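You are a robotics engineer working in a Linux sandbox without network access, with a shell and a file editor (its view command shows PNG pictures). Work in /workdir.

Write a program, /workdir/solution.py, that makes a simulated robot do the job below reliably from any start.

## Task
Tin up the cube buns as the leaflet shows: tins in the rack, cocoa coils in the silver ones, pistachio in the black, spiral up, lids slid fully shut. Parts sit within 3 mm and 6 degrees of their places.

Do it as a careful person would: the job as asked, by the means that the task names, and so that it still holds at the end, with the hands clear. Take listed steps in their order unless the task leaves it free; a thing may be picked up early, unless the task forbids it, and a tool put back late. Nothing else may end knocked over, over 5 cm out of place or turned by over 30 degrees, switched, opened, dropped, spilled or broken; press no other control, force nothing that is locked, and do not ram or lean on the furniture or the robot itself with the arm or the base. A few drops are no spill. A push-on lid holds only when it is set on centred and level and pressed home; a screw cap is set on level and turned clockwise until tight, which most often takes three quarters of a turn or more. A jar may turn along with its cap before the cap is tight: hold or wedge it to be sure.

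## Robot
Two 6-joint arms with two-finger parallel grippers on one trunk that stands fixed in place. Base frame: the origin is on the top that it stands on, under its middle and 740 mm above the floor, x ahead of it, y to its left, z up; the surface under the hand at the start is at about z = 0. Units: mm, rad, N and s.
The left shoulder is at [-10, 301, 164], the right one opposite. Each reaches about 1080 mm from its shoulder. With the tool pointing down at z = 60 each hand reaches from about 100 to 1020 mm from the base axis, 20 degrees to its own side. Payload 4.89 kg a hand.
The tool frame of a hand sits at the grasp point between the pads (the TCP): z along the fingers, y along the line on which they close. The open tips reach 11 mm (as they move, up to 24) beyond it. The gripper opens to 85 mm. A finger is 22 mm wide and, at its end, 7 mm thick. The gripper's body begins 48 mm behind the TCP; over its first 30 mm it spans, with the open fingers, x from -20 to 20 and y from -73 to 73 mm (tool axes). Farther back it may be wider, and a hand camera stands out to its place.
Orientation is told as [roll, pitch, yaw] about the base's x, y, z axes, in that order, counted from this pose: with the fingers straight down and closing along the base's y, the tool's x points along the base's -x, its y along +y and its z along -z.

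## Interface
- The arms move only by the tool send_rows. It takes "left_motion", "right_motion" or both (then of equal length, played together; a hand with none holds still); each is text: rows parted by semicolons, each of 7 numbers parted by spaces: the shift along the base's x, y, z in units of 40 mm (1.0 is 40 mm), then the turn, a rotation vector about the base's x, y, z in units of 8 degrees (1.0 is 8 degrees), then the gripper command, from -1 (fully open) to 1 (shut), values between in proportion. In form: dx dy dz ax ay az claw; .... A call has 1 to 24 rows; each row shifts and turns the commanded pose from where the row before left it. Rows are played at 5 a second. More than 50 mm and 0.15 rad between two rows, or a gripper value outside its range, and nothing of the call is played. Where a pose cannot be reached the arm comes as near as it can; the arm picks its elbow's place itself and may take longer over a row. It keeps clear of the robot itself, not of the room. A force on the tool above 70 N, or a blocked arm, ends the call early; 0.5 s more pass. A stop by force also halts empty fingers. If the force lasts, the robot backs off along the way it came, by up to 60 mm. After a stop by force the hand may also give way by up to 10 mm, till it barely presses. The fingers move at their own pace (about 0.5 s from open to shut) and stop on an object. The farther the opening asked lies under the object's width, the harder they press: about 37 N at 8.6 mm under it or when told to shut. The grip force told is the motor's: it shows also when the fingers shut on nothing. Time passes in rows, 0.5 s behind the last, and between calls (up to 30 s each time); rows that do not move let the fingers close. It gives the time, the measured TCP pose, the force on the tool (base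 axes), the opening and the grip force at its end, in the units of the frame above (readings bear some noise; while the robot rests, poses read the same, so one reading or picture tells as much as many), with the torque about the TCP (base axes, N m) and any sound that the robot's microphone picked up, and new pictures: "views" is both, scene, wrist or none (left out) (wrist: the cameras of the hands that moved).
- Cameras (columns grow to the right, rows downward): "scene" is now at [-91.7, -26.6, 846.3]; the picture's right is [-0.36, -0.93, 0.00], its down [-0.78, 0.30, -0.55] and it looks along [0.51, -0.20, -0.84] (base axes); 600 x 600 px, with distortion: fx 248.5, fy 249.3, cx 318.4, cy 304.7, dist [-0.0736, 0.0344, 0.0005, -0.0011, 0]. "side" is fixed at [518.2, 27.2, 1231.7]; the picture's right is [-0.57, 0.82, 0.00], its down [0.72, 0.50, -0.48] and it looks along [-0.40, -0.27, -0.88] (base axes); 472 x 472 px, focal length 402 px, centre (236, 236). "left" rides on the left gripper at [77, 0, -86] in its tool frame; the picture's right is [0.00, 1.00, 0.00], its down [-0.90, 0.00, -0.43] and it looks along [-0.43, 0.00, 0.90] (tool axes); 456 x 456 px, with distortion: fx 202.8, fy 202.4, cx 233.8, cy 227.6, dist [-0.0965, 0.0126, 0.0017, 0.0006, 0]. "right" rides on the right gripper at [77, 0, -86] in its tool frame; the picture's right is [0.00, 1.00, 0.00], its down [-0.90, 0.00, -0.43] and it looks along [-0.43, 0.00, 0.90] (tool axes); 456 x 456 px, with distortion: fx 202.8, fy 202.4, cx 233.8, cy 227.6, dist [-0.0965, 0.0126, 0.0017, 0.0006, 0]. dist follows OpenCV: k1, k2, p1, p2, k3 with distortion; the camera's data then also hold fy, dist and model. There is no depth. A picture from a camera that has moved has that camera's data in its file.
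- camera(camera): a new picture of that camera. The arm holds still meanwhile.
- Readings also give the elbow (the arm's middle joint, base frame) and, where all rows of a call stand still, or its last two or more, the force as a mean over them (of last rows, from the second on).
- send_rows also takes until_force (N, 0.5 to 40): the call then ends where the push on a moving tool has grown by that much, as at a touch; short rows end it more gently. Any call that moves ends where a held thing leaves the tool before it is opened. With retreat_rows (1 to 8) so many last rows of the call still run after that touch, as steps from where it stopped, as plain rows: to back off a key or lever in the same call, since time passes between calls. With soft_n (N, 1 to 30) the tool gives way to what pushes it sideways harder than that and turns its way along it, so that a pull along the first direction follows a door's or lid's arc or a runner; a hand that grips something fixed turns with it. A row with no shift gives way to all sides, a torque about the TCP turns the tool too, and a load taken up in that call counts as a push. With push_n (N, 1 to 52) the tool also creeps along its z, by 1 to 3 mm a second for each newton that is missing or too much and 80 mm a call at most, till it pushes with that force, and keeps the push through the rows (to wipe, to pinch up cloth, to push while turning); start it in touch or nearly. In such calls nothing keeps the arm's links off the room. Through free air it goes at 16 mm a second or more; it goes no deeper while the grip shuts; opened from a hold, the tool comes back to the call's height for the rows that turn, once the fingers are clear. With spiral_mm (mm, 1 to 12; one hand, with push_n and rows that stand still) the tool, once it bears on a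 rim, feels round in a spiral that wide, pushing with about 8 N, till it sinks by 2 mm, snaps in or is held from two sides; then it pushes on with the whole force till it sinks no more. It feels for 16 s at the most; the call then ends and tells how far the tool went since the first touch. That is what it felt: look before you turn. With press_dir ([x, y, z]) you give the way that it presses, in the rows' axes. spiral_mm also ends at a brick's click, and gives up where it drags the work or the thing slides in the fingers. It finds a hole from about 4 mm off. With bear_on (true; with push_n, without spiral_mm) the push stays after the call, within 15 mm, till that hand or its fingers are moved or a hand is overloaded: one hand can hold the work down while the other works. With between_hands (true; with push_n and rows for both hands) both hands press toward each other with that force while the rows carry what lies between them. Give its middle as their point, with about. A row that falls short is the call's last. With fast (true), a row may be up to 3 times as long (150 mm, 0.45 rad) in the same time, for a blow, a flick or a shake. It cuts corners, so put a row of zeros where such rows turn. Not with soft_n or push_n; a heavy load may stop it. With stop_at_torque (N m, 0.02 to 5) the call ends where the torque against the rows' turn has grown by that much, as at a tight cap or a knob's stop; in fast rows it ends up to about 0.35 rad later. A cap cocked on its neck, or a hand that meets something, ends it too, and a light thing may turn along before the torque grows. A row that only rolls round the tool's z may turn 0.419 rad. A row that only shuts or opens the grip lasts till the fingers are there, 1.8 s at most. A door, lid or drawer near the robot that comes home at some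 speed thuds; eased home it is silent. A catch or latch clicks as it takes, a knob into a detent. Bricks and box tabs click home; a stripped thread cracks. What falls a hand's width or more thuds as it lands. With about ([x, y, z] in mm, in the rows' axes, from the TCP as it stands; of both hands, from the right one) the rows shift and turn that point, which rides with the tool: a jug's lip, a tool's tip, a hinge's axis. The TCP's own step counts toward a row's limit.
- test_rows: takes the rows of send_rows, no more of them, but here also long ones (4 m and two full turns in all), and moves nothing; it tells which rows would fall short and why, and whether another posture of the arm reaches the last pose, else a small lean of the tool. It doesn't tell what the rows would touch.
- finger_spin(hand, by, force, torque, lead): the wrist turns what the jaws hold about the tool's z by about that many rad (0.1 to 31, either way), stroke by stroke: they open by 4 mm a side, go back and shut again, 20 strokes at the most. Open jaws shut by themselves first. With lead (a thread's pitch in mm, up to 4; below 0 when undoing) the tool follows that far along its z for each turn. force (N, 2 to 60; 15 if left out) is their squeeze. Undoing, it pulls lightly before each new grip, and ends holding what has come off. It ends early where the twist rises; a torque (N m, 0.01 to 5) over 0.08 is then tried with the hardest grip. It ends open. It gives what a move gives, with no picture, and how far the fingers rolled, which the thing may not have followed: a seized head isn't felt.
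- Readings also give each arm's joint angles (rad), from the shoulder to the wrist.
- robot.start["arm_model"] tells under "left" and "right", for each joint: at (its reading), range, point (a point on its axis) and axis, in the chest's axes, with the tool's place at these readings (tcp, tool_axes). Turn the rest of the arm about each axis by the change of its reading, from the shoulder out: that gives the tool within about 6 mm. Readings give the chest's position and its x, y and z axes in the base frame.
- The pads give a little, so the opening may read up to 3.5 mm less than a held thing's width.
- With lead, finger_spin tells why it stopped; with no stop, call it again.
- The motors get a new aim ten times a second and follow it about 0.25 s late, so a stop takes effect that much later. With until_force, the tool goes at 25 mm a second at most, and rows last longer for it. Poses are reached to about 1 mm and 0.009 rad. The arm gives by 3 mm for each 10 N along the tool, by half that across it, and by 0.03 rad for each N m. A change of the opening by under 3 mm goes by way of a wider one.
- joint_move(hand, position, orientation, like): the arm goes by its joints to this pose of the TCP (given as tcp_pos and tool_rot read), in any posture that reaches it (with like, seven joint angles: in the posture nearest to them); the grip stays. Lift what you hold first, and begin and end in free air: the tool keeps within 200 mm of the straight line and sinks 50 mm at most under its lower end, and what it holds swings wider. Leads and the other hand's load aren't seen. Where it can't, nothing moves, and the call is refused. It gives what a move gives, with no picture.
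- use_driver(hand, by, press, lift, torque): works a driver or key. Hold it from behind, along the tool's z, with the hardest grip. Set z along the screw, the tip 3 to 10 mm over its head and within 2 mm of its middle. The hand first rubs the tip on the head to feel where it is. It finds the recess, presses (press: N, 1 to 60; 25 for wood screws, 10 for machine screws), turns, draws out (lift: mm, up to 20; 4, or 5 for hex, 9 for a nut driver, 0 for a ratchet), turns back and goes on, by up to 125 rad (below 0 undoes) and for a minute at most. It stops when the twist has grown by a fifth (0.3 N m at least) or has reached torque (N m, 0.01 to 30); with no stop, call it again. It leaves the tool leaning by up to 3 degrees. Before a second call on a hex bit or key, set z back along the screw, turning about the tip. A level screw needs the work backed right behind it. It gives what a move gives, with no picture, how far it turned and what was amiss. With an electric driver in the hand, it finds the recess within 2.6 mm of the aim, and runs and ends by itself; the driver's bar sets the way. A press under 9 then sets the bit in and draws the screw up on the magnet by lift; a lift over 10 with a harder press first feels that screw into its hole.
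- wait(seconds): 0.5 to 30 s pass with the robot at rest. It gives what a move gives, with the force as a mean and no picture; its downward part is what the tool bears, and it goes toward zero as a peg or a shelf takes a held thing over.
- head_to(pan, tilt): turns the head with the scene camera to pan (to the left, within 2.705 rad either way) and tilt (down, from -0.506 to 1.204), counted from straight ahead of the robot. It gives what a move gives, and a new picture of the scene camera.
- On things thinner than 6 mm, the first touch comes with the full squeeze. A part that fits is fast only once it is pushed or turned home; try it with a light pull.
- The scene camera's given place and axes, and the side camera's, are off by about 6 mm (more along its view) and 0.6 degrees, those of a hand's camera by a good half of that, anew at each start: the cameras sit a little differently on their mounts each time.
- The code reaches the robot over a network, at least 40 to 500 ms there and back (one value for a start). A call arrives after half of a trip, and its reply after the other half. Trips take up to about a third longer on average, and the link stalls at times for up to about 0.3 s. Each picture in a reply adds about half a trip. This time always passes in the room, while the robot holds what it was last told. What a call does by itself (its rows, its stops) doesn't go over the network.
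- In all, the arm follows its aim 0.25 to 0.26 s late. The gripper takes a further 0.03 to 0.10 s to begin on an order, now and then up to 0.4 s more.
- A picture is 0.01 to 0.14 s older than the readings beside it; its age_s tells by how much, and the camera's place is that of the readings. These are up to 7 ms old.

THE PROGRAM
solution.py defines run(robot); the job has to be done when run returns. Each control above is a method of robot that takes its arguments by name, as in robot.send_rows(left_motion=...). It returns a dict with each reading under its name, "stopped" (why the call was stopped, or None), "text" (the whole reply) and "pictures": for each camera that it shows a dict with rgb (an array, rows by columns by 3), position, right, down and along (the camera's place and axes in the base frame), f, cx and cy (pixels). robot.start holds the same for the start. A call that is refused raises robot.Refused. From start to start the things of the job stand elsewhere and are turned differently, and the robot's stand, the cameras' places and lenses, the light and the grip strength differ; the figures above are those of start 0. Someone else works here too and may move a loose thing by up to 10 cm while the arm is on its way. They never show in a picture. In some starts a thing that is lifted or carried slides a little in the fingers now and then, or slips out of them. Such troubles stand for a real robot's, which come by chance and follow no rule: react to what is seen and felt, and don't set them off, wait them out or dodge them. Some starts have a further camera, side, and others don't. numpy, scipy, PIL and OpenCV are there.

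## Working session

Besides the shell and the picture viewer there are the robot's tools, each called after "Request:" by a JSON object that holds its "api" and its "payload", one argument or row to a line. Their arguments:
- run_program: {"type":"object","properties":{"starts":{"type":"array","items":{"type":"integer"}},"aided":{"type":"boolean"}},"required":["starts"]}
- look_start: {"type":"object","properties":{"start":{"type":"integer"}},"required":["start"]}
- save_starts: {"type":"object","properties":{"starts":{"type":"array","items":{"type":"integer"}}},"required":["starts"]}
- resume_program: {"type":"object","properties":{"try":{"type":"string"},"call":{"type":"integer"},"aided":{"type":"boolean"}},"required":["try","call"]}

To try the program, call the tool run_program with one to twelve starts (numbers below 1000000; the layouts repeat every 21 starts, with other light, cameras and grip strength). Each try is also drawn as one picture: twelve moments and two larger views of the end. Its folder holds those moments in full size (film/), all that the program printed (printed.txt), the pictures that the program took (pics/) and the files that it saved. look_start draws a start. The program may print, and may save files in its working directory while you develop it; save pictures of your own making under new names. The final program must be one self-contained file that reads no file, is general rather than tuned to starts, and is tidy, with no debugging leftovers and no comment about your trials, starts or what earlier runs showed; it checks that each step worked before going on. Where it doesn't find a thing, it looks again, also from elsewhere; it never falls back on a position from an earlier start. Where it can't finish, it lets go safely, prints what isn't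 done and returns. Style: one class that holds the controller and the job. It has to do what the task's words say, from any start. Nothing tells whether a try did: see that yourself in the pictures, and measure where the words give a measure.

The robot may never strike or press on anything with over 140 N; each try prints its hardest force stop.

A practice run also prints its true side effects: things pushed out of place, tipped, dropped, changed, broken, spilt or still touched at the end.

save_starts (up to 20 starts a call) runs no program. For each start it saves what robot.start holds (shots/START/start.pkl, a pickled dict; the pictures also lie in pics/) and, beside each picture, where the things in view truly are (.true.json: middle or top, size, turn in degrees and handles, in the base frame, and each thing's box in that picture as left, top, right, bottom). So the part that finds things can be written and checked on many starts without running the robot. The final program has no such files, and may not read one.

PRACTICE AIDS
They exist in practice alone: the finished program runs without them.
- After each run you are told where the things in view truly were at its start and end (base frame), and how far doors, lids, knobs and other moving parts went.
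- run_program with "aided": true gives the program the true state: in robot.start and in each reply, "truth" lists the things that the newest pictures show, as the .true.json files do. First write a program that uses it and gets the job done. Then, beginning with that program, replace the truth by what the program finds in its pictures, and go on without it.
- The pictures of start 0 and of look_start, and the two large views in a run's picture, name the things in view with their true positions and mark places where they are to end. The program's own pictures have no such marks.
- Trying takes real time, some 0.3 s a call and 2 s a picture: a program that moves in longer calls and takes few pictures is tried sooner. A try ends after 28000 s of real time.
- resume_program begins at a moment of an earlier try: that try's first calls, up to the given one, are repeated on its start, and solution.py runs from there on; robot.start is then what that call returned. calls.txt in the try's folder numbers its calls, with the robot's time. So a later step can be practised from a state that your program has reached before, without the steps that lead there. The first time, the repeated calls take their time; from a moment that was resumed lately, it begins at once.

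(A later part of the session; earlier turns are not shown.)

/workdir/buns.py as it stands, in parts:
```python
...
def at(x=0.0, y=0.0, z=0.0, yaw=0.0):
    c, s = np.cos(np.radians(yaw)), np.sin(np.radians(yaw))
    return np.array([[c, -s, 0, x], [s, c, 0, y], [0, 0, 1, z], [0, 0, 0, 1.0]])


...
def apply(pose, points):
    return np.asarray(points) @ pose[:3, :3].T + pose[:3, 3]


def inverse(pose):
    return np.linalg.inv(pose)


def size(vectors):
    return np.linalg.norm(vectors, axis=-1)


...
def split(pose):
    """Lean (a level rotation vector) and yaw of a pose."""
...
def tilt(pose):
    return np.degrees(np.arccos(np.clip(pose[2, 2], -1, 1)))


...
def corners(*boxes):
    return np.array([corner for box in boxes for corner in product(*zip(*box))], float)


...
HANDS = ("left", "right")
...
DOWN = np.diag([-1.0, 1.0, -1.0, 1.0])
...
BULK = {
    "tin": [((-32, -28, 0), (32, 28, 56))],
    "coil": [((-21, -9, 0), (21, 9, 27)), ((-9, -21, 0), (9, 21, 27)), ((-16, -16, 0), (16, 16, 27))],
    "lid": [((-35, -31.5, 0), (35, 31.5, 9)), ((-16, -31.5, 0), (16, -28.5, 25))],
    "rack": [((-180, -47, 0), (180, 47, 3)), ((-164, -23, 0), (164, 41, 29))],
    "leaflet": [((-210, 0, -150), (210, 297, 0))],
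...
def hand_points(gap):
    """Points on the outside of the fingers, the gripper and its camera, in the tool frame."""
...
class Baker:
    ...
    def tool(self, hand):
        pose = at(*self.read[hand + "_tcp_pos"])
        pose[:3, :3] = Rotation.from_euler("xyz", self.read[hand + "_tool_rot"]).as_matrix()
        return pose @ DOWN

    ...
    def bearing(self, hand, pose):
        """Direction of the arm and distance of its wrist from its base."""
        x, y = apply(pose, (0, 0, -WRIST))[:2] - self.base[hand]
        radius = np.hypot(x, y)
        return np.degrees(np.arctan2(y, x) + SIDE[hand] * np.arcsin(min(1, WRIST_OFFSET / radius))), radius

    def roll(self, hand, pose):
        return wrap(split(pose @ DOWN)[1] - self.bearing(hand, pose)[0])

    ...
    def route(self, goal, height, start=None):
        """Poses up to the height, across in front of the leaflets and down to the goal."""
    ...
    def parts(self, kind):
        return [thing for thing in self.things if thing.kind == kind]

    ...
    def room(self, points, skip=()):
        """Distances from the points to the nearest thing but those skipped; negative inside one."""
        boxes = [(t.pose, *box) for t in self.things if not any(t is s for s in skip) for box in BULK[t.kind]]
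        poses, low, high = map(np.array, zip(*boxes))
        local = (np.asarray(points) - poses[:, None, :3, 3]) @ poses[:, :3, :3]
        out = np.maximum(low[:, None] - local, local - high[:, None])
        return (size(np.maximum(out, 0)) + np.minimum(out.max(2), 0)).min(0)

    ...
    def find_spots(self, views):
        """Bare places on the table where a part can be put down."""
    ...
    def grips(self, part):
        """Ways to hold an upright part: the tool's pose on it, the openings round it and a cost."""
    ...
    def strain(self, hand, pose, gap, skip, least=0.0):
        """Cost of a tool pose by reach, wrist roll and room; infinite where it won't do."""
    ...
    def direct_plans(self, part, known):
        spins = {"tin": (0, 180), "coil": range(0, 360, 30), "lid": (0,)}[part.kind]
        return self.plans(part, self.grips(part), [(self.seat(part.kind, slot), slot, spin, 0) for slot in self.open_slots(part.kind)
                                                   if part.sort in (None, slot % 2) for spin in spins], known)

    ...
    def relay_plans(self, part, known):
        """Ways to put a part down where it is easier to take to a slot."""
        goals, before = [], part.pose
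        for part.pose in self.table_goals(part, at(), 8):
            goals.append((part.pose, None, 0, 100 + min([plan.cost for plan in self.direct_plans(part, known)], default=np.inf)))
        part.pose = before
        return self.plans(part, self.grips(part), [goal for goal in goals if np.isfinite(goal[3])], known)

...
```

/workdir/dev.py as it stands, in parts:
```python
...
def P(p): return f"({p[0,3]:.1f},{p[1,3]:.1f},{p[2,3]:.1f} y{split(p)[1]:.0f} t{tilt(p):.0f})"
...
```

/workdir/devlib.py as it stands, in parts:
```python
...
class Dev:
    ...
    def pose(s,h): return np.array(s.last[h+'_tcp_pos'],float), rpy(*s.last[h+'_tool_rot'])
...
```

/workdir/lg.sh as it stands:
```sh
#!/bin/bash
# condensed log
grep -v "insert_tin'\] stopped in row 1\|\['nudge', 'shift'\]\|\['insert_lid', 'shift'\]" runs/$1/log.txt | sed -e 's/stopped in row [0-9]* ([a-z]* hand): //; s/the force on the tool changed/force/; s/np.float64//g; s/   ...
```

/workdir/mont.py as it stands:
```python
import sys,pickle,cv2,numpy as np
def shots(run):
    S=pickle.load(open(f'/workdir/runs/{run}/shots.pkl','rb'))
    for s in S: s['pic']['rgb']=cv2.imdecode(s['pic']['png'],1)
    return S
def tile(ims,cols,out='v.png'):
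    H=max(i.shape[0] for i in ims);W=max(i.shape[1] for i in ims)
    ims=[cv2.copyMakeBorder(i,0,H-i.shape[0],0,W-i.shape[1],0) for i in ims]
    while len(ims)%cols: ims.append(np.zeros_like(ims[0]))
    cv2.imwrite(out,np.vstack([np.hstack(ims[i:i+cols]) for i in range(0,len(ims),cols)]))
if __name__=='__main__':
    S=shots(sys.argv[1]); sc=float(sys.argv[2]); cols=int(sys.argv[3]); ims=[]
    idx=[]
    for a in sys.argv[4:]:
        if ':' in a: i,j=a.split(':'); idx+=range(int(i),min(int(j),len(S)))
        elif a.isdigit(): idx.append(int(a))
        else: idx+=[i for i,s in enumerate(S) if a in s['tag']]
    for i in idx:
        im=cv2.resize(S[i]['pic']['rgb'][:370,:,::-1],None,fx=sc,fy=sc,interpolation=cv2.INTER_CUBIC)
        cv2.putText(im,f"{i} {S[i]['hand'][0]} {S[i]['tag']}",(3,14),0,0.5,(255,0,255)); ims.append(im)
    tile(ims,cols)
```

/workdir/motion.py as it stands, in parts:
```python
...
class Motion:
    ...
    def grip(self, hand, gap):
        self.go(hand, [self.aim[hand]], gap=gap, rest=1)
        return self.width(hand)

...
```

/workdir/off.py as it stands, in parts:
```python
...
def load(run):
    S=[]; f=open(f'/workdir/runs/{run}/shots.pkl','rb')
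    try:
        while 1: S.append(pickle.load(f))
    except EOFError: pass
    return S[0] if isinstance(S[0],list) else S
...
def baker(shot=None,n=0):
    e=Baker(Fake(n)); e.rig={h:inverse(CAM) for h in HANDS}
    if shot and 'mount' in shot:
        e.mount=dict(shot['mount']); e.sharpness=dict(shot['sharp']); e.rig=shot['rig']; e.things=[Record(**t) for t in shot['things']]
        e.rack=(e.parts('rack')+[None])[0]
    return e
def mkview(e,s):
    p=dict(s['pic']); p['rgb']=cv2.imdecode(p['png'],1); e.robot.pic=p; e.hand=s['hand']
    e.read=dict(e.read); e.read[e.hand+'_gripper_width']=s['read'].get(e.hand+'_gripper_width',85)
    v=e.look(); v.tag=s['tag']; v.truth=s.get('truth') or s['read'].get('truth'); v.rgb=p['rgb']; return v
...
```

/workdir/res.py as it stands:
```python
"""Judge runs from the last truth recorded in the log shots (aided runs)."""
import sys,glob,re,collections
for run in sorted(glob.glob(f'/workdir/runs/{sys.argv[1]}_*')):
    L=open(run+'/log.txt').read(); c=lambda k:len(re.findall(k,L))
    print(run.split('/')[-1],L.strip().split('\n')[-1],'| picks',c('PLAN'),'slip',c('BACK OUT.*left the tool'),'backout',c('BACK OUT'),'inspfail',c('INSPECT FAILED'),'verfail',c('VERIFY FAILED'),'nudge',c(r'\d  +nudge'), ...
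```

```bash
cd /workdir; python res.py 020; ./lg.sh 020_start8 230
```

```text
020_start11 694 #90 END cpu 53 | picks 12 slip 0 backout 0 inspfail 0 verfail 0 nudge 1 askew 0 jam 0 pour 0 noplan 0 err 0 | All four buns are tinned up.
020_start13 673 #98 END cpu 59 | picks 13 slip 0 backout 1 inspfail 0 verfail 0 nudge 2 askew 0 jam 0 pour 0 noplan 0 err 0 | All four buns are tinned up.
020_start16 516 #95 END cpu 55 | picks 13 slip 0 backout 1 inspfail 0 verfail 0 nudge 0 askew 0 jam 0 pour 0 noplan 0 err 0 | All four buns are tinned up.
020_start19 622 #93 END cpu 53 | picks 12 slip 0 backout 0 inspfail 0 verfail 0 nudge 2 askew 0 jam 1 pour 0 noplan 0 err 0 | All four buns are tinned up.
020_start20 567 #90 END cpu 52 | picks 12 slip 0 backout 0 inspfail 0 verfail 0 nudge 1 askew 0 jam 0 pour 0 noplan 0 err 0 | All four buns are tinned up.
020_start23 566 #107 END cpu 63 | picks 13 slip 1 backout 1 inspfail 0 verfail 0 nudge 1 askew 0 jam 0 pour 0 noplan 0 err 0 | All four buns are tinned up.
020_start3 670 #94 END cpu 54 | picks 12 slip 0 backout 0 inspfail 0 verfail 0 nudge 3 askew 0 jam 0 pour 0 noplan 0 err 0 | All four buns are tinned up.
020_start8 993 #157 END cpu 162 | picks 20 slip 0 backout 5 inspfail 0 verfail 1 nudge 3 askew 0 jam 4 pour 0 noplan 3 err 0 | Not in place: lid 3
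98 #23 discover tin ['(119.4,47.2,0.0 y134 t0) s1 q1.02 l-1.3 ', '(200.3,-90.3,0.0 y59 t0) s1 q0.99 l-1.8 ', '(90.9,-228.7,0.0 y9 t0) s0 q0.98 l-0.2 ', '(462.0,10.3,0.0 y62 t0) s0 q0.88 l-0.6 '] 
98 #23 discover coil ['(343.9,-104.4,0.0 y-0 t0) s0 q1.11 l-0.5 ', '(356.8,-283.6,8.1 y-1 t0) s0 q1.03 l-0.7 ', '(420.2,-554.4,0.0 y0 t0) s1 q0.83 l-0.1 ', '(421.7,-431.8,6.7 y-2 t18) s1 q0.76 l-0.0 '] 
98 #23 discover lid ['(332.2,-609.9,0.0 y-176 t0) sNone q0.93 l0.5 ', '(145.0,-642.7,0.0 y129 t0) sNone q0.89 l0.5 ', '(467.4,-660.1,0.0 y-104 t0) sNone q0.89 l0.3 ', '(349.7,-718.5,0.0 y150 t0) sNone q0.87 l0.4 '] 
98 #23 EXPLORED sharp {'left': (0.6191225277472673), 'right': (0.5838448856618708)} mount [array([ 2.2, -2.9, -4. , -0.1, -0.3, 0.1]), array([ 3.3, -0.8, 3.6, -0.3, -0. , -0.3])] safe_x 440 spots 15 leaflets ['(489.2,-281.2,0.0 y-
98 #23 PLAN tin (462.0,10.3,0.0 y62 t0) -> 0 right lean 0/0 w 56 cost 30 
121 #25 inspect 0.98 0.87 (462.4,10.4,0.0 y61 t0) [0.4 0.1 0. ] ERR[-0.6 0.4 -0. ] tilt0
130 #26 hold q0.77 [-1. 0.4 -0.4] [-0.1 -0.5 0.1] w 56.1 rack q1.17 [-0. -0.] ERR[-0.6 0.8 0.5] tilt0 
141 #28 verify tin True q-1.00 [-0.5 0.4 0. ] [0. 0. 0.3] rack q1.05 [-0.7 0.4] ERR[-0.4 0.7 0. ] tilt0
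141 #28 PLAN tin (200.3,-90.3,0.0 y59 t0) -> 3 right lean 30/30 w 56 cost 44 
146 #30 inspect 1.07 1.03 (200.8,-89.5,0.0 y59 t0) [0.5 0.8 0. ] ERR[ 0.8 0.5 -0. ] tilt0
158 #31 hold q0.96 [2.5 0.5 5.6] [ 0.2 3.9 -0. ] w 56.3 rack q0.41 [-0. 0.] ERR[ 0.5 -1. 1. ] tilt3 
158 #31 BACK OUT holding True the rack has moved
166 #31 stop ['back_out', 'put_down'] force [204.9 -84.5 61. ] F [-1. -0.2 -0.2] w 56.3 []
169 #31 REGAIN RACK
197 #41 rack (218.8,-374.7,0.0 y-82 t0) 0.5 ERR[-0.2 0.3 0. ] tilt0
197 #41 SEEK tin [204.1 -85. 111. ]
209 #45 discover tin ['(199.5,-92.6,0.0 y59 t0) s1 q0.96 l-2.1 ERR[-0.5 0.4 -0. ] tilt0'] 
229 #45 PLAN tin (199.5,-92.6,0.0 y59 t0) -> 1 left lean 0/0 w 56 cost 40 
238 #47 inspect 0.90 0.70 (200.3,-92.0,1.0 y59 t0) [0.7 0.5 1. ] ERR[0.3 1. 1. ] tilt0
247 #48 hold q0.88 [0. 0.1 6.1] [ 0.1 -0.3 0.2] w 55.7 rack q0.84 [-0.7 0.8] ERR[0. 1.1 1.6] tilt0 
258 #50 verify tin True q-1.00 [-0.2 -1. 0. ] [ 0. 0. -0.2] rack q0.82 [ 0.2 -0.1] ERR[-0.9 1. 0. ] tilt0
258 #50 PLAN tin (90.9,-228.7,0.0 y9 t0) -> 2 left lean 0/0 w 56 cost 21 
263 #52 inspect 1.04 0.95 (90.5,-228.1,0.0 y9 t0) [-0.4 0.6 0. ] ERR[-0.5 0.9 0. ] tilt0
275 #53 hold q0.78 [ 0.4 0.6 -0.5] [ 0.1 -0.6 -0. ] w 56.0 rack q0.96 [ 0. -0.] ERR[0.8 1.3 0.9] tilt0 
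285 #55 verify tin True q-1.00 [-0.5 -0.9 0. ] [0. 0. 0.2] rack q0.84 [0.2 0.3] ERR[-0.2 0.5 0. ] tilt0
285 #55 PLAN tin (119.4,47.2,0.0 y134 t0) -> 3 left lean 45/45 w 56 cost 89 
290 #57 inspect 1.02 0.96 (119.7,47.2,0.0 y134 t0) [ 0.2 -0.1 0. ] ERR[-0.3 0.2 0. ] tilt0
293 #57 stop ['grasp', 'settle'] force [126. 39.9 75.1] F [-0.7 0. 1.8] w 70.5 []
293 #57 BACK OUT holding False force by as much as was asked; the commanded pose now lies on the row's line, as far along as the tool got
294 #57 SEEK tin [126. 39.9 75.1]
303 #61 discover tin ['(176.7,57.5,0.0 y137 t0) s1 q0.97 l-2.1 ERR[-0.3 0.5 -0. ] tilt0'] 
303 #61 PLAN tin (176.7,57.5,0.0 y137 t0) -> 3 left lean 15/15 w 2 cost 102 
311 #63 inspect 0.98 0.98 (176.5,57.9,0.0 y137 t0) [-0.2 0.4 0. ] ERR[-0.5 0.9 -0. ] tilt0
322 #64 hold q0.81 [ 1.2 0.5 -3.2] [ 0.1 -1. -0.1] w 2.5 rack q0.92 [0.4 3.7] ERR[-0.6 2.3 1.9] tilt0 
342 #66 verify tin True q-1.00 [0.1 0.7 0. ] [ 0. 0. -0.2] rack q0.86 [-0.7 -0.7] ERR[0.9 0.8 0. ] tilt0
342 #66 PLAN coil (356.8,-283.6,8.1 y-1 t0) -> 0 left lean 0/0 w 42 cost 0 
351 #68 inspect 0.94 1.00 (356.9,-282.9,8.3 y-1 t0) [0.1 0.8 0.2] ERR[-0.1 1.1 0. ] tilt0
358 #69 hold q0.88 [-0.5 0.5 -0.1] [0. 0.1 0.1] w 42.0 rack q0.69 [0. 0.] ERR[ 0.5 -0.1 -0.1] tilt0 
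369 #71 content 0 q0.95 [-1. 1.3] ERR[ 0.3 0.7 -0.3] tilt0 tin ERR[0.2 0.4 0. ] tilt0
369 #71 PLAN coil (343.9,-104.4,0.0 y-0 t0) -> 2 left lean 0/0 w 42 cost 6 
375 #73 inspect 0.86 0.87 (343.9,-103.2,0.0 y-0 t0) [-0. 1.2 0. ] ERR[-0.1 0.8 -0.3] tilt0
386 #74 hold q0.71 [-0.4 0.2 0.3] [ 0.1 -0. 0. ] w 42.3 rack q0.85 [0. 0.] ERR[ 0.5 0.4 -0.6] tilt1 
396 #76 content 0 q0.97 [-0.5 2.1] ERR[ 0.2 0.5 -0.3] tilt0 tin ERR[0.2 0.6 0. ] tilt0
396 #76 nudge
408 #78 content 0 q1.03 [-1.3 0.2] ERR[ 0.3 0.9 -0.3] tilt0 tin ERR[0.2 0.6 0. ] tilt0
425 #78 PLAN coil (421.7,-431.8,6.7 y-2 t18) -> 3 right lean 18/0 w 42 cost 55 
429 #80 inspect 0.96 0.93 (423.0,-432.0,6.8 y0 t17) [ 1.3 -0.3 0. ] ERR[0.9 0.3 0.9] tilt19
441 #81 hold q0.81 [2.4 0.6 0. ] [-0.7 7. -0. ] w 42.4 rack q0.74 [0. 0.] ERR[ 0.3 -0.4 1.1] tilt3 
452 #83 content 1 q0.96 [-3.2 2.5] ERR[-0.1 -0.6 -0.3] tilt0 tin ERR[-0.2 -0.1 0. ] tilt0
452 #83 nudge
469 #85 content 1 q1.16 [0. 0.8] ERR[-0.1 0.7 -0.3] tilt0 tin ERR[0.1 0.6 0. ] tilt0
469 #85 PLAN coil (420.2,-554.4,0.0 y0 t0) -> 1 right lean 15/15 w 42 cost 50 
474 #87 inspect 0.66 0.60 (420.8,-554.3,0.0 y0 t0) [0.7 0.1 0. ] ERR[ 0.8 -0.3 -0.3] tilt0
486 #88 hold q0.99 [-0.8 0.3 -1.8] [-0.1 -0.1 0. ] w 42.2 rack q0.91 [-0.7 -0.7] ERR[0.6 0.7 0.9] tilt0 
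495 #90 content 1 q1.06 [ 3.5 -0.8] ERR[ 0.2 1.4 -0.3] tilt0 tin ERR[0.5 1. 0. ] tilt0
495 #90 nudge
519 #92 content 1 q0.94 [ 1.1 -0.3] ERR[-0.6 0. -0.3] tilt0 tin ERR[-0.5 0.1 0. ] tilt0
519 #92 PLAN lid (145.0,-642.7,0.0 y129 t0) -> 0 right lean 30/30 w 3 cost 32 
524 #94 inspect 1.02 0.99 (145.6,-643.3,0.0 y129 t0) [ 0.6 -0.6 0. ] ERR[ 0.6 -0.3 -0.3] tilt0
541 #95 hold q0.75 [-0.7 -0.4 3.3] [ 0.1 -0.1 0. ] w 2.7 rack q0.90 [ 0. -0.] ERR[ 0.1 0.8 -0.8] tilt5 tin ERR[ 0.6 -0.5 0. ] tilt0
558 #97 VERIFY FAILED lid True q0.85 [ 0.7 1.4 54.7] [ 0.7 -4. 0.5] rack q0.73 [0. 0.5] ERR[-0.6 0.4 1.4] tilt5
558 #97 PLAN lid (210.7,-243.4,57.7 y-82 t4) -> 0 right lean 34/30 w 3 cost 48 
562 #99 inspect 0.92 0.78 (209.1,-242.6,60.2 y-81 t3) [-1.6 0.9 2.5] ERR[-2.4 0.8 3.9] tilt5
574 #100 hold q0.72 [-2. 0.1 3. ] [ 0. -0.2 -0. ] w 3.1 rack q0.82 [0. 0.] ERR[ 0.1 0.7 -0.4] tilt3 tin ERR[0.2 0. 0. ] tilt0
580 #100 stop ['insert_lid', '<genexpr>'] force [ 142.6 -244.2 94.1] F [-1. 0.6 1.2] w 2.8 []
584 #101 hold q0.71 [-2. -0.5 2.2] [ 0. -0.2 -0.1] w 2.8 rack q0.82 [2.4 1.3] ERR[ 0. 0.4 -0.3] tilt3 tin ERR[-0.6 0.4 0. ] tilt0
593 #101 stop ['insert_lid', '<genexpr>'] force [ 146.7 -242.6 93.5] F [-0.5 -0.4 0.5] w 3.3 []
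596 #102 hold q0.75 [-2.4 -0.2 2.6] [ 0.1 -0.1 0. ] w 2.7 rack q0.80 [1. 0.5] ERR[-0.2 1. -0.1] tilt3 tin ERR[-0.6 -0. 0. ] tilt0
602 #102 stop ['insert_lid', '<genexpr>'] force [ 148.9 -242. 93.5] F [ 1.1 -0.1 0.9] w 3.2 []
606 #102 BACK OUT holding True the lid does not slide on
610 #102 stop ['back_out', 'put_down'] force [ 177.3 -239.4 99.2] F [-1.1 0.1 0.6] w 2.8 []
613 #102 SEEK lid [ 177.5 -237.8 149.6]
622 #106 discover lid ['(209.0,-242.6,60.4 y-81 t0) sNone q0.85 l0.5 ERR[-0. 0.4 1.1] tilt0'] 
622 #106 PLAN lid (209.0,-242.6,60.4 y-81 t0) -> 0 right lean 15/15 w 3 cost 54 
641 #108 inspect 0.80 0.81 (209.0,-242.2,59.5 y-81 t0) [ 0.1 0.4 -0.9] ERR[0. 0.8 0.2] tilt0
653 #109 hold q0.79 [-0.7 0. -0.4] [ 0. -0.2 0. ] w 2.9 rack q0.83 [0. 0.] ERR[-0.5 1.7 1.6] tilt0 tin ERR[-0.2 -0.5 0. ] tilt0
670 #111 verify lid True q1.03 [ 0.5 0.5 51. ] [0. 0. 0.9] rack q0.77 [-0.2 -0.2] ERR[-0.5 1. -0.3] tilt0
670 #111 PLAN lid (467.4,-660.1,0.0 y-104 t0) -> 3 right lean 45/45 w 3 cost 49 
683 #113 inspect 0.85 0.84 (467.2,-660.3,0.0 y-103 t0) [-0.2 -0.2 0. ] ERR[-0.8 -0.3 -0.3] tilt0
696 #114 hold q0.96 [-0.1 0.6 0.1] [ 0.1 -0. 0.1] w 2.6 rack q0.35 [ 0. -0.] ERR[ 0.7 -0.8 0.6] tilt1 tin ERR[-1.7 -0.9 0. ] tilt0
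696 #114 BACK OUT holding True the rack has moved
698 #114 stop ['put_down', 'travel'] right hand out of reach, approached as far as the arm can [ 168.5 -523.7 127.4] F [-0.3 -0.9 -4.9] w 3.3 ["row 1 (row 1: the arm would meet the robot's body; short by 5.0 mm and 0.0 rad)"]
699 #114 stop ['put_down', 'travel'] right hand out of reach, approached as far as the arm can [ 168.4 -523.6 127.3] F [ 0.2 -0.8 -5.2] w 3.3 ["row 1 (row 1: the arm would meet the robot's body; short by 6.0 mm and 0.0 rad)"]
699 #114 stop ['put_down', 'travel'] right hand out of reach, approached as far as the arm can [ 168.4 -523.7 127.3] F [ 0.9 -2. -5.1] w 3.3 ["row 1 (row 1: the arm would meet the robot's body; short by 6.0 mm and 0.0 rad)"]
702 #114 stop ['back_out', 'shift'] force [ 168.3 -522.8 90.5] F [-0.4 0.4 0.4] w 3.3 []
704 #114 REGAIN RACK
734 #124 rack (223.5,-374.1,0.0 y-83 t0) 0.4 ERR[ 0.5 -0.1 0. ] tilt0
734 #124 SEEK lid [ 168.3 -522.8 90.5]
742 #128 discover lid ['(371.5,-450.4,14.2 y168 t168) sNone q0.74 l0.0 ERR[ 42.3 159.2 -11.2] tilt0'] 
742 #128 PLAN lid (332.2,-609.9,0.0 y-176 t0) -> 3 right lean 30/30 w 70 cost 95 
759 #130 inspect 1.00 0.92 (332.3,-610.3,0.0 y-176 t0) [ 0.2 -0.4 0. ] ERR[ 0.3 -0.3 -0.3] tilt0
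772 #131 hold q0.98 [-0.7 0.6 -1.6] [0. 0. 0.] w 69.5 rack q0.70 [1.2 0.9] ERR[1.1 1. 1.6] tilt0 tin ERR[1.9 0.7 0. ] tilt0
788 #133 verify lid True q0.88 [-0.9 0.5 51. ] [ 0. 0. -0.3] rack q0.66 [-0.8 -0.3] ERR[-0.2 0.6 -0.3] tilt0
788 #133 PLAN lid (349.7,-718.5,0.0 y150 t0) -> 2 right lean 45/45 w 70 cost 110 
796 #135 inspect 1.09 1.04 (349.2,-718.8,0.0 y150 t0) [-0.6 -0.3 0. ] ERR[-0.8 -0.8 -0.3] tilt0
812 #135 stop ['insert_lid', 'go'] force [ 198.1 -419. 90. ] F [ 2.4 1.1 -0.8] w 69.7 []
812 #135 BACK OUT holding True force by as much as was asked; the commanded pose now lies on the row's line, as far along as the tool got
820 #135 stop ['back_out', 'put_down'] force [ 345.1 -724.9 21.2] F [ 0.5 0.4 -0.3] w 69.7 []
824 #135 SEEK lid [ 346. -725.1 71.5]
834 #139 discover lid ['(349.1,-717.9,0.0 y149 t0) sNone q0.88 l0.5 ERR[ 0.1 0.1 -0.3] tilt0'] 
834 #139 PLAN lid (349.1,-717.9,0.0 y149 t0) -> 1 right lean 30/30 w 70 cost 129 
846 #141 inspect 1.00 0.92 (348.8,-717.8,0.0 y149 t0) [-0.3 0.1 0. ] ERR[-0.2 0.2 -0.3] tilt0
866 #142 hold q0.91 [-1.2 0.4 -0.9] [ 0. -0.2 0. ] w 69.5 rack q0.48 [ 0.3 -1.8] ERR[-0.2 -0.8 1.3] tilt0 tin ERR[0.4 0.3 0. ] tilt0
876 #142 stop ['insert_lid', '<genexpr>'] force [ 213.4 -330.5 75.2] F [ 0.1 -0.4 0. ] w 69.5 []
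880 #143 hold q0.91 [-1. 0.3 -0.8] [ 0.1 -0.1 0. ] w 69.5 rack q0.56 [0. 0.] ERR[ 0.6 -0.2 1.5] tilt0 tin ERR[ 0.4 -0.7 0. ] tilt0
913 #145 verify lid True q1.08 [-0.4 0.5 51. ] [0. 0. 0.3] rack q0.74 [0.2 0.1] ERR[-0.8 -1.1 -0.3] tilt0
913 #145 NO PLAN lid
913 #145 SEEK lid [ 223.7 -374.7 12. ]
921 #149 discover lid ['(183.6,-506.4,0.0 y-84 t0) sNone q0.86 l0.4 ERR[-1.4 -1.4 -2.3] tilt4'] 
921 #149 NO PLAN lid
921 #149 SEEK lid [ 223.7 -374.7 12. ]
952 #153 discover lid ['(185.2,-505.2,3.2 y-83 t4) sNone q0.82 l0.4 ERR[-0.6 -0.2 0.9] tilt4'] 
952 #153 NO PLAN lid
952 #153 SEEK lid [ 223.7 -374.7 12. ]
980 #157 discover lid ['(185.4,-505.6,2.6 y-83 t4) sNone q0.86 l0.5 ERR[-0.5 -0.5 0.3] tilt4'] 
993 #157 END 
```

View /workdir/runs/020_start8/film.png

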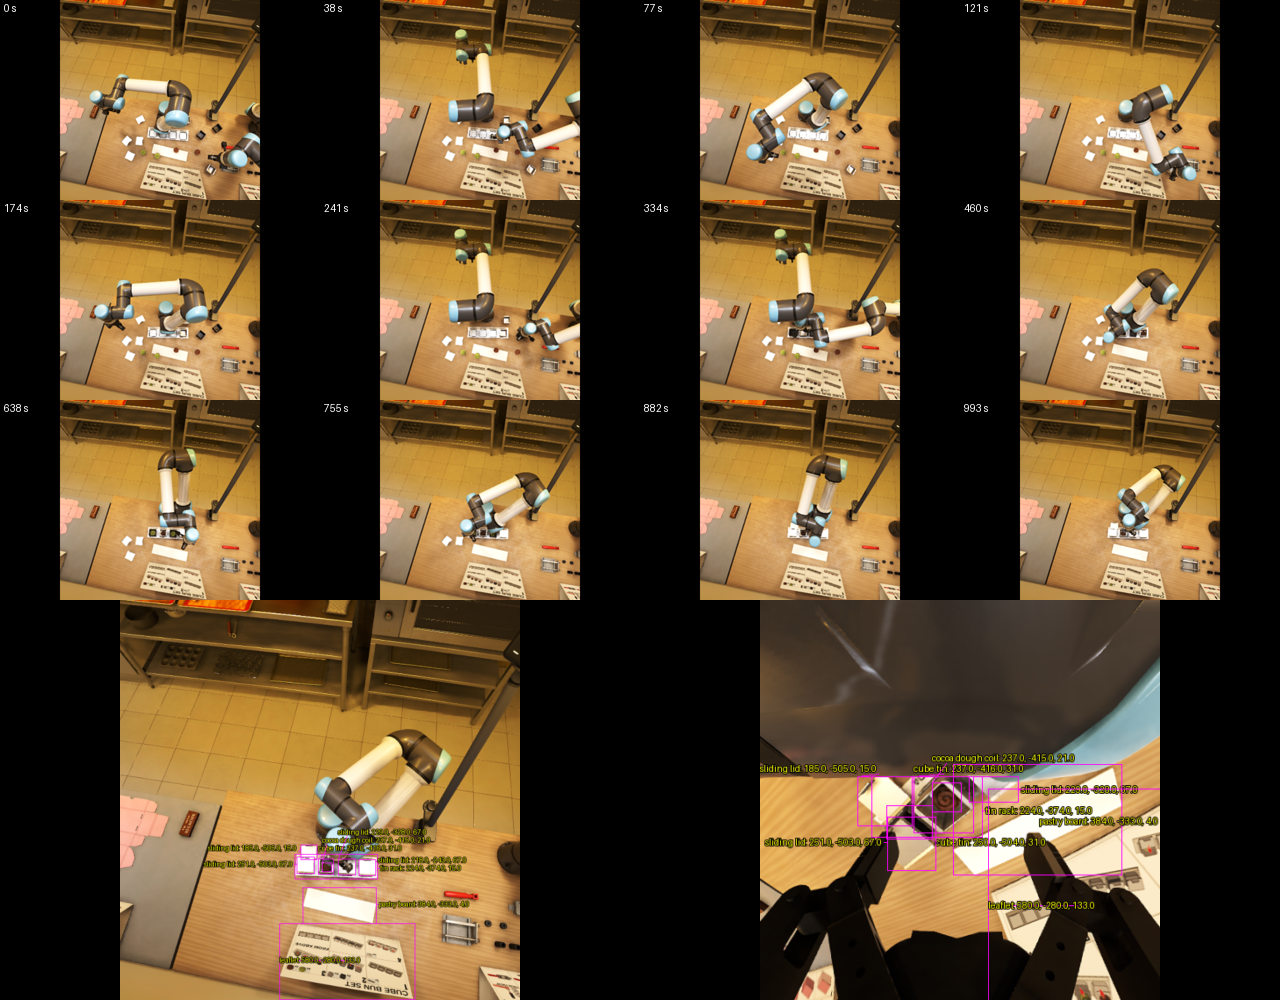

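```bash
cd /workdir; cat > t22.py <<'EOF'
from off import *
S=load(sys.argv[1]); last=None
for i,s in enumerate(S):
    for t in s['truth']:
        if 'rack' in t['name']:
            k=(tuple(t['centre']),t.get('turn',t.get('yaw')))
            if k!=last: print(i,s['tag'],s['hand'],s['read']['time'],k, s['read'][s['hand']+'_tcp_pos']); last=k
print(S[0]['truth'][0]); print(baker(S[0]).base)
EOF
python t22.py 020_start8; python off.py 020_start8 1 3 25 26 27 30 113 141
```

```text
0 survey left 13.1 ((231.0, -373.0, 15.0), -85.0) [271.9, 718.1, 308.9]
31 survey right 173.9 ((219.0, -375.0, 15.0), -82.0) [269.1, -720.0, 311.6]
100 check_hold right 584.0 ((221.0, -374.0, 15.0), -82.0) [130.0, -247.1, 109.0]
101 check_hold right 596.0 ((222.0, -374.0, 15.0), -83.0) [133.2, -244.6, 108.7]
102 seek right 616.6 ((223.0, -374.0, 15.0), -83.0) [177.2, -239.0, 178.8]
131 verify right 786.1 ((224.0, -374.0, 15.0), -83.0) [259.6, -506.2, 139.6]
{'name': 'tin rack', 'centre': [231.0, -373.0, 15.0], 'size': [360.0, 94.0, 29.0], 'yaw': -85.0, 'tilt': 0, 'foot_top_z': [0.0, 29.0]}
{'left': array([ 60. , 419.9]), 'right': array([  60. , -420.1])}
```

View /workdir/v.png

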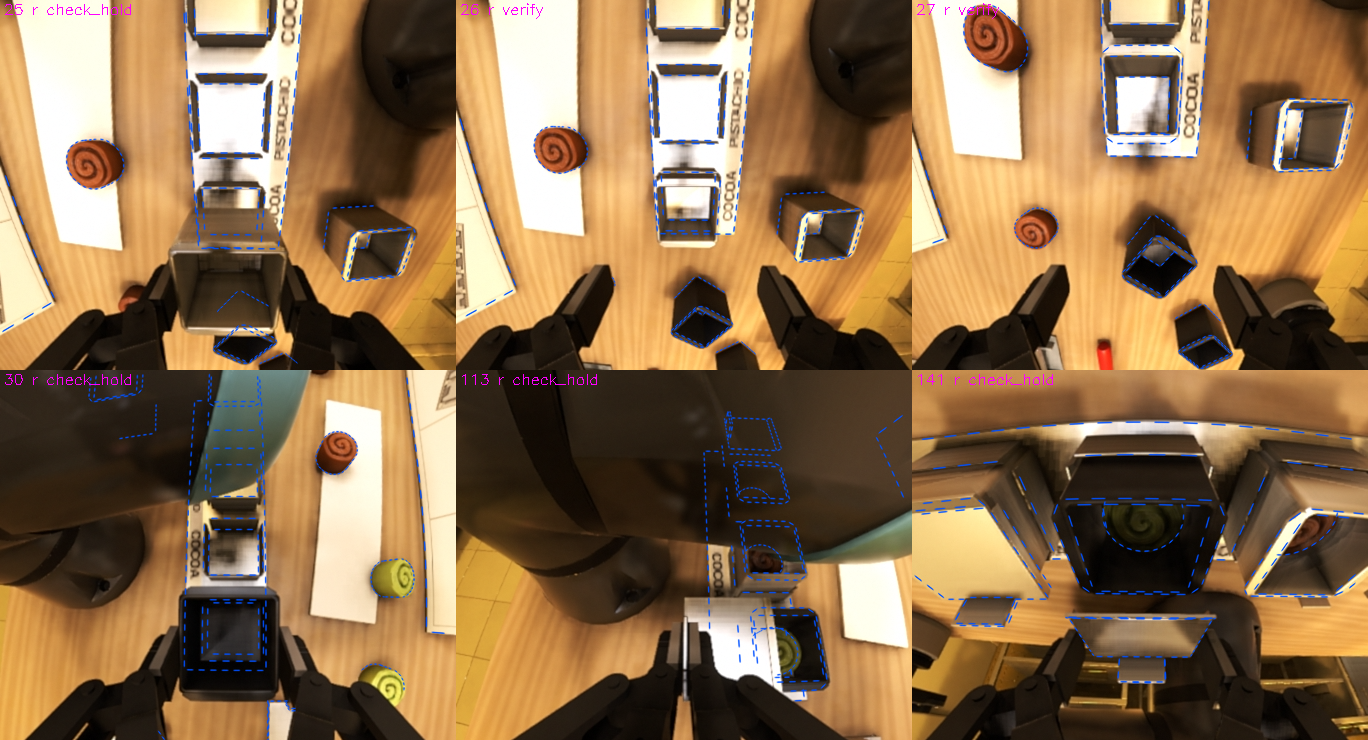

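```bash
cd /workdir; ls runs/020_start8; sed -n '95,135p' runs/020_start8/calls.txt | cut -c1-200
cat > t23.py <<'EOF'
from off import *
S=load('020_start8'); s=S[30]; e=baker(s,8); v=mkview(e,s); e.hand='right'; e.aim['right']=v.tool; e.safe_x=440
tin=min(e.parts('tin'),key=lambda t:size(t.pose[:2,3]-(200,-90))); print(P(tin.pose),[P(t.pose) for t in e.parts('tin') if t.slot is not None])
for g in e.grips(tin):
    pick=tin.pose@g.pose
    if g.width==56 and abs(tilt(pick@DOWN)-30)<1 and size((pick[:2,3]-(204.9,-84.5)))<4:
        held=at(2.5,.5,5.6)@inverse(g.pose)
        for p in e.route(at(z=25)@pick,72+g.pose[2,3]):
            c=apply(p@held,corners(*BULK['tin'])); print(P(p@DOWN),'tin tilt %.0f low %.1f'%(tilt(p@held),c[:,2].min()),'room %.1f'%e.room(c,[tin]).min(),'hand %.0f'%e.room(apply(p,hand_points(56)),[tin]).min())
        print()
EOF
python t23.py
```

```text
calls.txt
film
film.png
log.txt
pics
printed.txt
shots.pkl
solution.py
95 130.4 s camera
96 131.4 s send_rows
97 133.0 s send_rows
98 135.3 s send_rows
99 136.5 s send_rows
100 138.2 s send_rows
101 138.3 s test_rows
102 139.3 s send_rows
103 139.4 s camera
104 139.5 s test_rows
105 140.7 s send_rows
106 140.8 s camera
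107 142.1 s test_rows
108 142.2 s test_rows
109 142.3 s test_rows
110 142.4 s test_rows
111 142.5 s test_rows
112 144.6 s send_rows
113 144.7 s camera
114 145.8 s send_rows
115 145.8 s camera
116 147.1 s send_rows
117 149.5 s send_rows
118 150.3 s send_rows
119 152.0 s send_rows
120 153.2 s send_rows
121 158.0 s send_rows
122 158.1 s camera
123 163.6 s send_rows
124 164.9 s send_rows
125 165.9 s send_rows
126 167.1 s send_rows
127 168.1 s send_rows
128 169.0 s send_rows
129 169.1 s test_rows
130 173.9 s send_rows
131 174.0 s camera
132 174.2 s test_rows
133 175.8 s send_rows
134 175.8 s camera
135 176.0 s test_rows
(200.8,-89.5,0.0 y59 t0) ['(229.6,-239.3,3.0 y-85 t0)']
(285.9,-494.3,126.8 y-87 t26) tin tilt 56 low 59.6 room 32.7 hand 76
(318.8,-469.7,126.8 y-88 t22) tin tilt 52 low 57.0 room 32.9 hand 78
(346.2,-439.1,126.8 y-89 t18) tin tilt 47 low 54.8 room 45.6 hand 70
(359.5,-401.7,126.8 y-91 t14) tin tilt 43 low 53.1 room 48.4 hand 66
(354.2,-360.9,126.8 y-93 t11) tin tilt 39 low 51.8 room 52.8 hand 83
(343.4,-321.2,126.8 y-95 t10) tin tilt 35 low 51.2 room 22.9 hand 68
(327.2,-283.4,126.8 y-96 t10) tin tilt 30 low 51.1 room 16.0 hand 62
(306.1,-248.1,126.8 y-99 t11) tin tilt 26 low 51.6 room 7.3 hand 55
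(280.3,-216.1,126.7 y-101 t14) tin tilt 21 low 52.8 room 3.2 hand 51
(250.3,-187.9,126.7 y-105 t18) tin tilt 17 low 54.7 room 5.5 hand 48
(216.8,-164.0,126.7 y-109 t22) tin tilt 12 low 57.4 room 10.0 hand 51
(208.1,-125.3,126.7 y-114 t26) tin tilt 6 low 61.1 room 42.3 hand 72
(203.9,-84.4,126.7 y-121 t30) tin tilt 0 low 65.9 room 76.8 hand 96
(203.9,-84.4,79.7 y-121 t30) tin tilt 0 low 18.9 room 63.0 hand 68

(271.9,-501.4,126.8 y-78 t27) tin tilt 4 low 65.3 room 36.3 hand 74
(294.1,-489.0,126.8 y-70 t25) tin tilt 7 low 62.5 room 33.5 hand 72
(314.5,-473.7,126.8 y-62 t22) tin tilt 11 low 60.1 room 31.4 hand 72
(332.6,-455.8,126.8 y-54 t20) tin tilt 13 low 58.2 room 37.2 hand 77
(348.5,-435.9,126.8 y-46 t18) tin tilt 16 low 56.8 room 42.5 hand 77
(358.9,-413.4,126.8 y-39 t15) tin tilt 18 low 55.9 room 43.4 hand 80
(358.4,-388.0,126.8 y-31 t13) tin tilt 19 low 55.4 room 47.6 hand 87
(354.5,-362.8,126.8 y-24 t12) tin tilt 20 low 55.3 room 31.0 hand 79
(348.7,-338.0,126.8 y-17 t10) tin tilt 21 low 55.6 room 24.0 hand 72
(340.7,-313.9,126.8 y-9 t9) tin tilt 21 low 56.1 room 24.7 hand 71
(330.7,-290.4,126.8 y-2 t9) tin tilt 21 low 56.8 room 35.4 hand 71
(318.8,-267.9,126.8 y6 t10) tin tilt 20 low 56.9 room 37.5 hand 66
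(305.0,-246.5,126.8 y13 t12) tin tilt 19 low 56.8 room 21.0 hand 56
(289.4,-226.4,126.8 y20 t13) tin tilt 17 low 57.0 room 2.9 hand 50
(272.1,-207.6,126.7 y26 t15) tin tilt 15 low 57.7 room 4.8 hand 51
(253.4,-190.4,126.7 y33 t18) tin tilt 13 low 58.7 room 3.3 hand 51
(233.2,-174.8,126.7 y39 t20) tin tilt 11 low 60.1 room 4.4 hand 48
(212.8,-160.3,126.7 y45 t22) tin tilt 8 low 61.8 room 6.0 hand 52
(209.2,-135.1,126.7 y50 t25) tin tilt 6 low 63.8 room 26.8 hand 66
(206.5,-109.7,126.7 y54 t27) tin tilt 3 low 66.0 room 50.4 hand 83
(203.9,-84.4,126.7 y59 t30) tin tilt 0 low 68.4 room 74.2 hand 96
(203.9,-84.4,79.7 y59 t30) tin tilt 0 low 21.4 room 60.8 hand 68
```

```bash
cd /workdir; cat > t24.py <<'EOF'
from off import *
S=load('020_start8'); s=S[113]; e=baker(s,8); v=mkview(e,s); e.hand='right'; e.aim['right']=v.tool; e.safe_x=440
print(P(v.tool@DOWN),split(v.tool@DOWN)[0],e.bearing('right',v.tool),e.roll('right',v.tool),s['read']['right_joint angles'])
lid=min(e.parts('lid'),key=lambda t:size(t.pose[:2,3]-(467,-660))); print(P(lid.pose))
for g in e.grips(lid):
    if g.width==3 and abs(tilt(g.pose@DOWN)-45)<1 and size((e.seat('lid',3)@g.pose)[:3,:3]-v.tool[:3,:3]).max()<.1:
        pick=lid.pose@g.pose
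        for p in e.route(at(z=25)@pick,92+g.pose[2,3]): print(P(p@DOWN),split(p@DOWN)[0],np.round(e.bearing('right',p)),round(e.roll('right',p)))
s=S[156]; e=baker(s,8); e.hand='right'; e.safe_x=440
far=[mkview(e,s) for s in S[:23] if s['tag']=='survey']; e.find_spots(far); e.hand='right'
lid=Record(kind='lid',pose=at(185,-505,2,-83),slot=None,sort=None); e.things.append(lid)
for h in HANDS:
    print(h,'pick',[(g.width,round(tilt(g.pose@DOWN)),round(e.strain(h,lid.pose@g.pose,g.wide,[lid]),0)) for g in e.grips(lid) if np.isfinite(e.strain(h,lid.pose@g.pose,g.wide,[lid]))])
    for slot in range(4):
        seat=e.seat('lid',slot); sk=[lid]+[t for t in e.things if t.slot==slot]
        print(h,slot,'place',[(g.width,round(tilt(g.pose@DOWN)),round(e.strain(h,seat@g.pose,g.width+8,sk),0)) for g in e.grips(lid) if np.isfinite(e.strain(h,seat@g.pose,g.width+8,sk))])
k={}; d=e.direct_plans(lid,k); r=e.relay_plans(lid,k); print(len(d),len(r))
for p in sorted(d,key=lambda p:p.cost)[:5]+sorted(r,key=lambda p:p.cost)[:8]: print(p.hand,round(p.cost),p.grip.width,P(p.goal),'lean',round(tilt(p.pick@DOWN)),'r',np.round(e.bearing(p.hand,p.pick)[1]),np.round(e.bearing(p.hand,p.place)[1]))
print(e.robot.start['arm_model']['right'])
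EOF
python t24.py
```

```text
(168.6,-523.8,104.8 y-84 t45) [44.76  5.14  0.  ] (np.float64(-91.04065734806754), np.float64(302.6031929604232)) 7.272548438238914 [-1.595, -0.286, 0.0, 2.471, 1.403, 1.667, -0.094]
(467.2,-660.3,0.0 y-103 t0)
(168.6,-523.8,126.3 y-84 t45) [44.76  5.14  0.  ] [-91. 303.] 7
(206.6,-544.0,126.3 y-85 t45) [44.62  2.92  0.  ] [-85. 334.] 1
(244.7,-564.0,126.3 y-86 t44) [44.48  0.7   0.  ] [-81. 365.] -6
(282.9,-584.0,126.3 y-89 t44) [44.34 -1.51  0.  ] [-76. 398.] -12
(321.2,-603.5,126.3 y-92 t44) [44.2  -3.73  0.  ] [-73. 430.] -19
(359.4,-623.4,126.3 y-95 t44) [44.06 -5.95  0.  ] [-70. 463.] -25
(397.5,-643.4,126.3 y-99 t45) [43.93 -8.17  0.  ] [-67. 497.] -32
(435.7,-663.3,126.3 y-103 t45) [ 43.79 -10.38   0.  ] [-65. 530.] -38
(435.7,-663.3,59.3 y-103 t45) [ 43.79 -10.38   0.  ] [-65. 530.] -38
left pick []
left 0 place [(3, 0, np.float64(0.0)), (3, 15, np.float64(0.0)), (3, 15, np.float64(0.0)), (3, 15, np.float64(18.0)), (3, 30, np.float64(8.0)), (3, 30, np.float64(9.0)), (3, 30, np.float64(25.0)), (3, 45, np.float64(10.0)), (3, 45, np.float64(28.0)), (70, 0, np.float64(14.0)), (70, 0, np.float64(15.0)), (70, 15, np.float64(14.0)), (70, 15, np.float64(14.0)), (70, 15, np.float64(13.0)), (70, 15, np.float64(15.0)), (70, 30, np.float64(14.0)), (70, 30, np.float64(15.0)), (70, 30, np.float64(13.0)), (70, 30, np.float64(14.0)), (70, 45, np.float64(12.0)), (70, 45, np.float64(18.0)), (70, 45, np.float64(15.0)), (70, 45, np.float64(12.0)), (70, 60, np.float64(10.0)), (70, 60, np.float64(33.0)), (70, 60, np.float64(29.0)), (70, 60, np.float64(10.0))]
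left 1 place [(3, 0, np.float64(44.0)), (3, 15, np.float64(10.0)), (3, 30, np.float64(4.0)), (3, 30, np.float64(29.0)), (3, 45, np.float64(4.0)), (3, 45, np.float64(27.0)), (70, 0, np.float64(15.0)), (70, 15, np.float64(15.0)), (70, 15, np.float64(37.0)), (70, 30, np.float64(15.0)), (70, 30, np.float64(13.0)), (70, 45, np.float64(18.0)), (70, 45, np.float64(15.0)), (70, 60, np.float64(35.0)), (70, 60, np.float64(32.0))]
left 2 place [(70, 0, np.float64(19.0)), (70, 15, np.float64(20.0)), (70, 30, np.float64(22.0)), (70, 30, np.float64(21.0)), (70, 45, np.float64(28.0)), (70, 45, np.float64(27.0)), (70, 60, np.float64(46.0)), (70, 60, np.float64(44.0))]
left 3 place [(3, 15, np.float64(34.0)), (3, 30, np.float64(40.0))]
right pick [(3, 15, np.float64(83.0)), (3, 15, np.float64(67.0)), (3, 30, np.float64(40.0)), (3, 30, np.float64(29.0)), (3, 45, np.float64(6.0)), (3, 60, np.float64(6.0))]
right 0 place [(3, 0, np.float64(37.0)), (3, 0, np.float64(46.0)), (3, 15, np.float64(21.0)), (3, 15, np.float64(16.0)), (3, 30, np.float64(10.0)), (3, 30, np.float64(1.0)), (3, 45, np.float64(12.0)), (3, 45, np.float64(1.0)), (3, 60, np.float64(13.0)), (3, 60, np.float64(1.0)), (70, 0, np.float64(41.0)), (70, 15, np.float64(25.0)), (70, 30, np.float64(11.0)), (70, 45, np.float64(13.0)), (70, 60, np.float64(27.0))]
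right 1 place [(3, 15, np.float64(53.0)), (3, 15, np.float64(54.0)), (3, 30, np.float64(31.0)), (3, 30, np.float64(34.0)), (3, 45, np.float64(19.0)), (3, 45, np.float64(16.0)), (3, 60, np.float64(18.0)), (3, 60, np.float64(9.0)), (70, 15, np.float64(57.0)), (70, 30, np.float64(38.0)), (70, 30, np.float64(21.0)), (70, 45, np.float64(14.0)), (70, 60, np.float64(30.0))]
right 2 place [(3, 30, np.float64(86.0)), (3, 30, np.float64(69.0)), (3, 45, np.float64(38.0)), (3, 60, np.float64(23.0)), (70, 15, np.float64(52.0)), (70, 30, np.float64(36.0)), (70, 30, np.float64(24.0)), (70, 45, np.float64(27.0)), (70, 45, np.float64(14.0)), (70, 60, np.float64(42.0)), (70, 60, np.float64(28.0))]
right 3 place [(3, 15, np.float64(49.0)), (3, 15, np.float64(36.0)), (3, 30, np.float64(16.0)), (3, 45, np.float64(0.0)), (3, 60, np.float64(0.0)), (70, 0, np.float64(53.0)), (70, 0, np.float64(53.0)), (70, 15, np.float64(36.0)), (70, 15, np.float64(34.0)), (70, 30, np.float64(21.0)), (70, 30, np.float64(15.0)), (70, 45, np.float64(20.0)), (70, 45, np.float64(11.0)), (70, 60, np.float64(23.0)), (70, 60, np.float64(13.0))]
4 261
right 89 3 (188.3,-422.4,54.0 y-83 t0) lean 45 r 293.0 222.0
right 128 3 (188.3,-422.4,54.0 y-83 t0) lean 30 r 243.0 175.0
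right 149 3 (188.3,-422.4,54.0 y-83 t0) lean 60 r 333.0 259.0
right 156 3 (188.3,-422.4,54.0 y-83 t0) lean 30 r 243.0 175.0
right 235 3 (328.0,-6.5,0.0 y30 t0) lean 45 r 293.0 650.0
right 235 3 (116.5,187.0,0.0 y60 t0) lean 45 r 293.0 769.0
right 235 3 (266.5,37.0,0.0 y60 t0) lean 45 r 293.0 680.0
right 235 3 (268.0,38.5,0.0 y30 t0) lean 45 r 293.0 646.0
right 235 3 (326.5,-8.0,0.0 y60 t0) lean 45 r 293.0 673.0
right 236 3 (118.0,188.5,0.0 y30 t0) lean 45 r 293.0 711.0
right 236 3 (163.0,293.5,0.0 y30 t0) lean 45 r 293.0 825.0
right 236 3 (266.0,35.0,0.0 y90 t0) lean 45 r 293.0 678.0
{'at': [-1.6249, -0.22759, 0.0, 2.01865, 1.79106, 1.5708, -1.6249], 'range': [[-2.96706, 2.96706], [-1.65806, 1.95477], [0.0, 0.0], [0.03491, 2.86234], [-1.15192, 4.76475], [-2.96706, 2.96706], [-3.05433, 3.05433]], 'point': [[60.0, -420.0, 0.0], [197.8, -427.5, 0.0], [197.8, -427.5, 0.0], [72.2, -324.6, 414.1], [51.5, -706.6, 328.4], [178.3, -713.5, 328.4], [172.9, -813.3, 228.4]], 'axis': [[0.0, 0.0, 1.0], [0.9985, -0.0541, 0.0], [0.0, 0.0, 0.0], [0.9985, -0.0541, 0.0], [-0.9985, 0.0541, 0.0], [0.0541, 0.9985, 0.0001], [0.0, 0.0001, -1.0]], 'slides': [False, False, False, False, False, False, False], 'tcp': [172.9, -813.3, 86.3], 'tool_axes': [[-1.0, 0.0001, 0.0], [0.0001, 1.0, 0.0001], [0.0, 0.0001, -1.0]]}
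```

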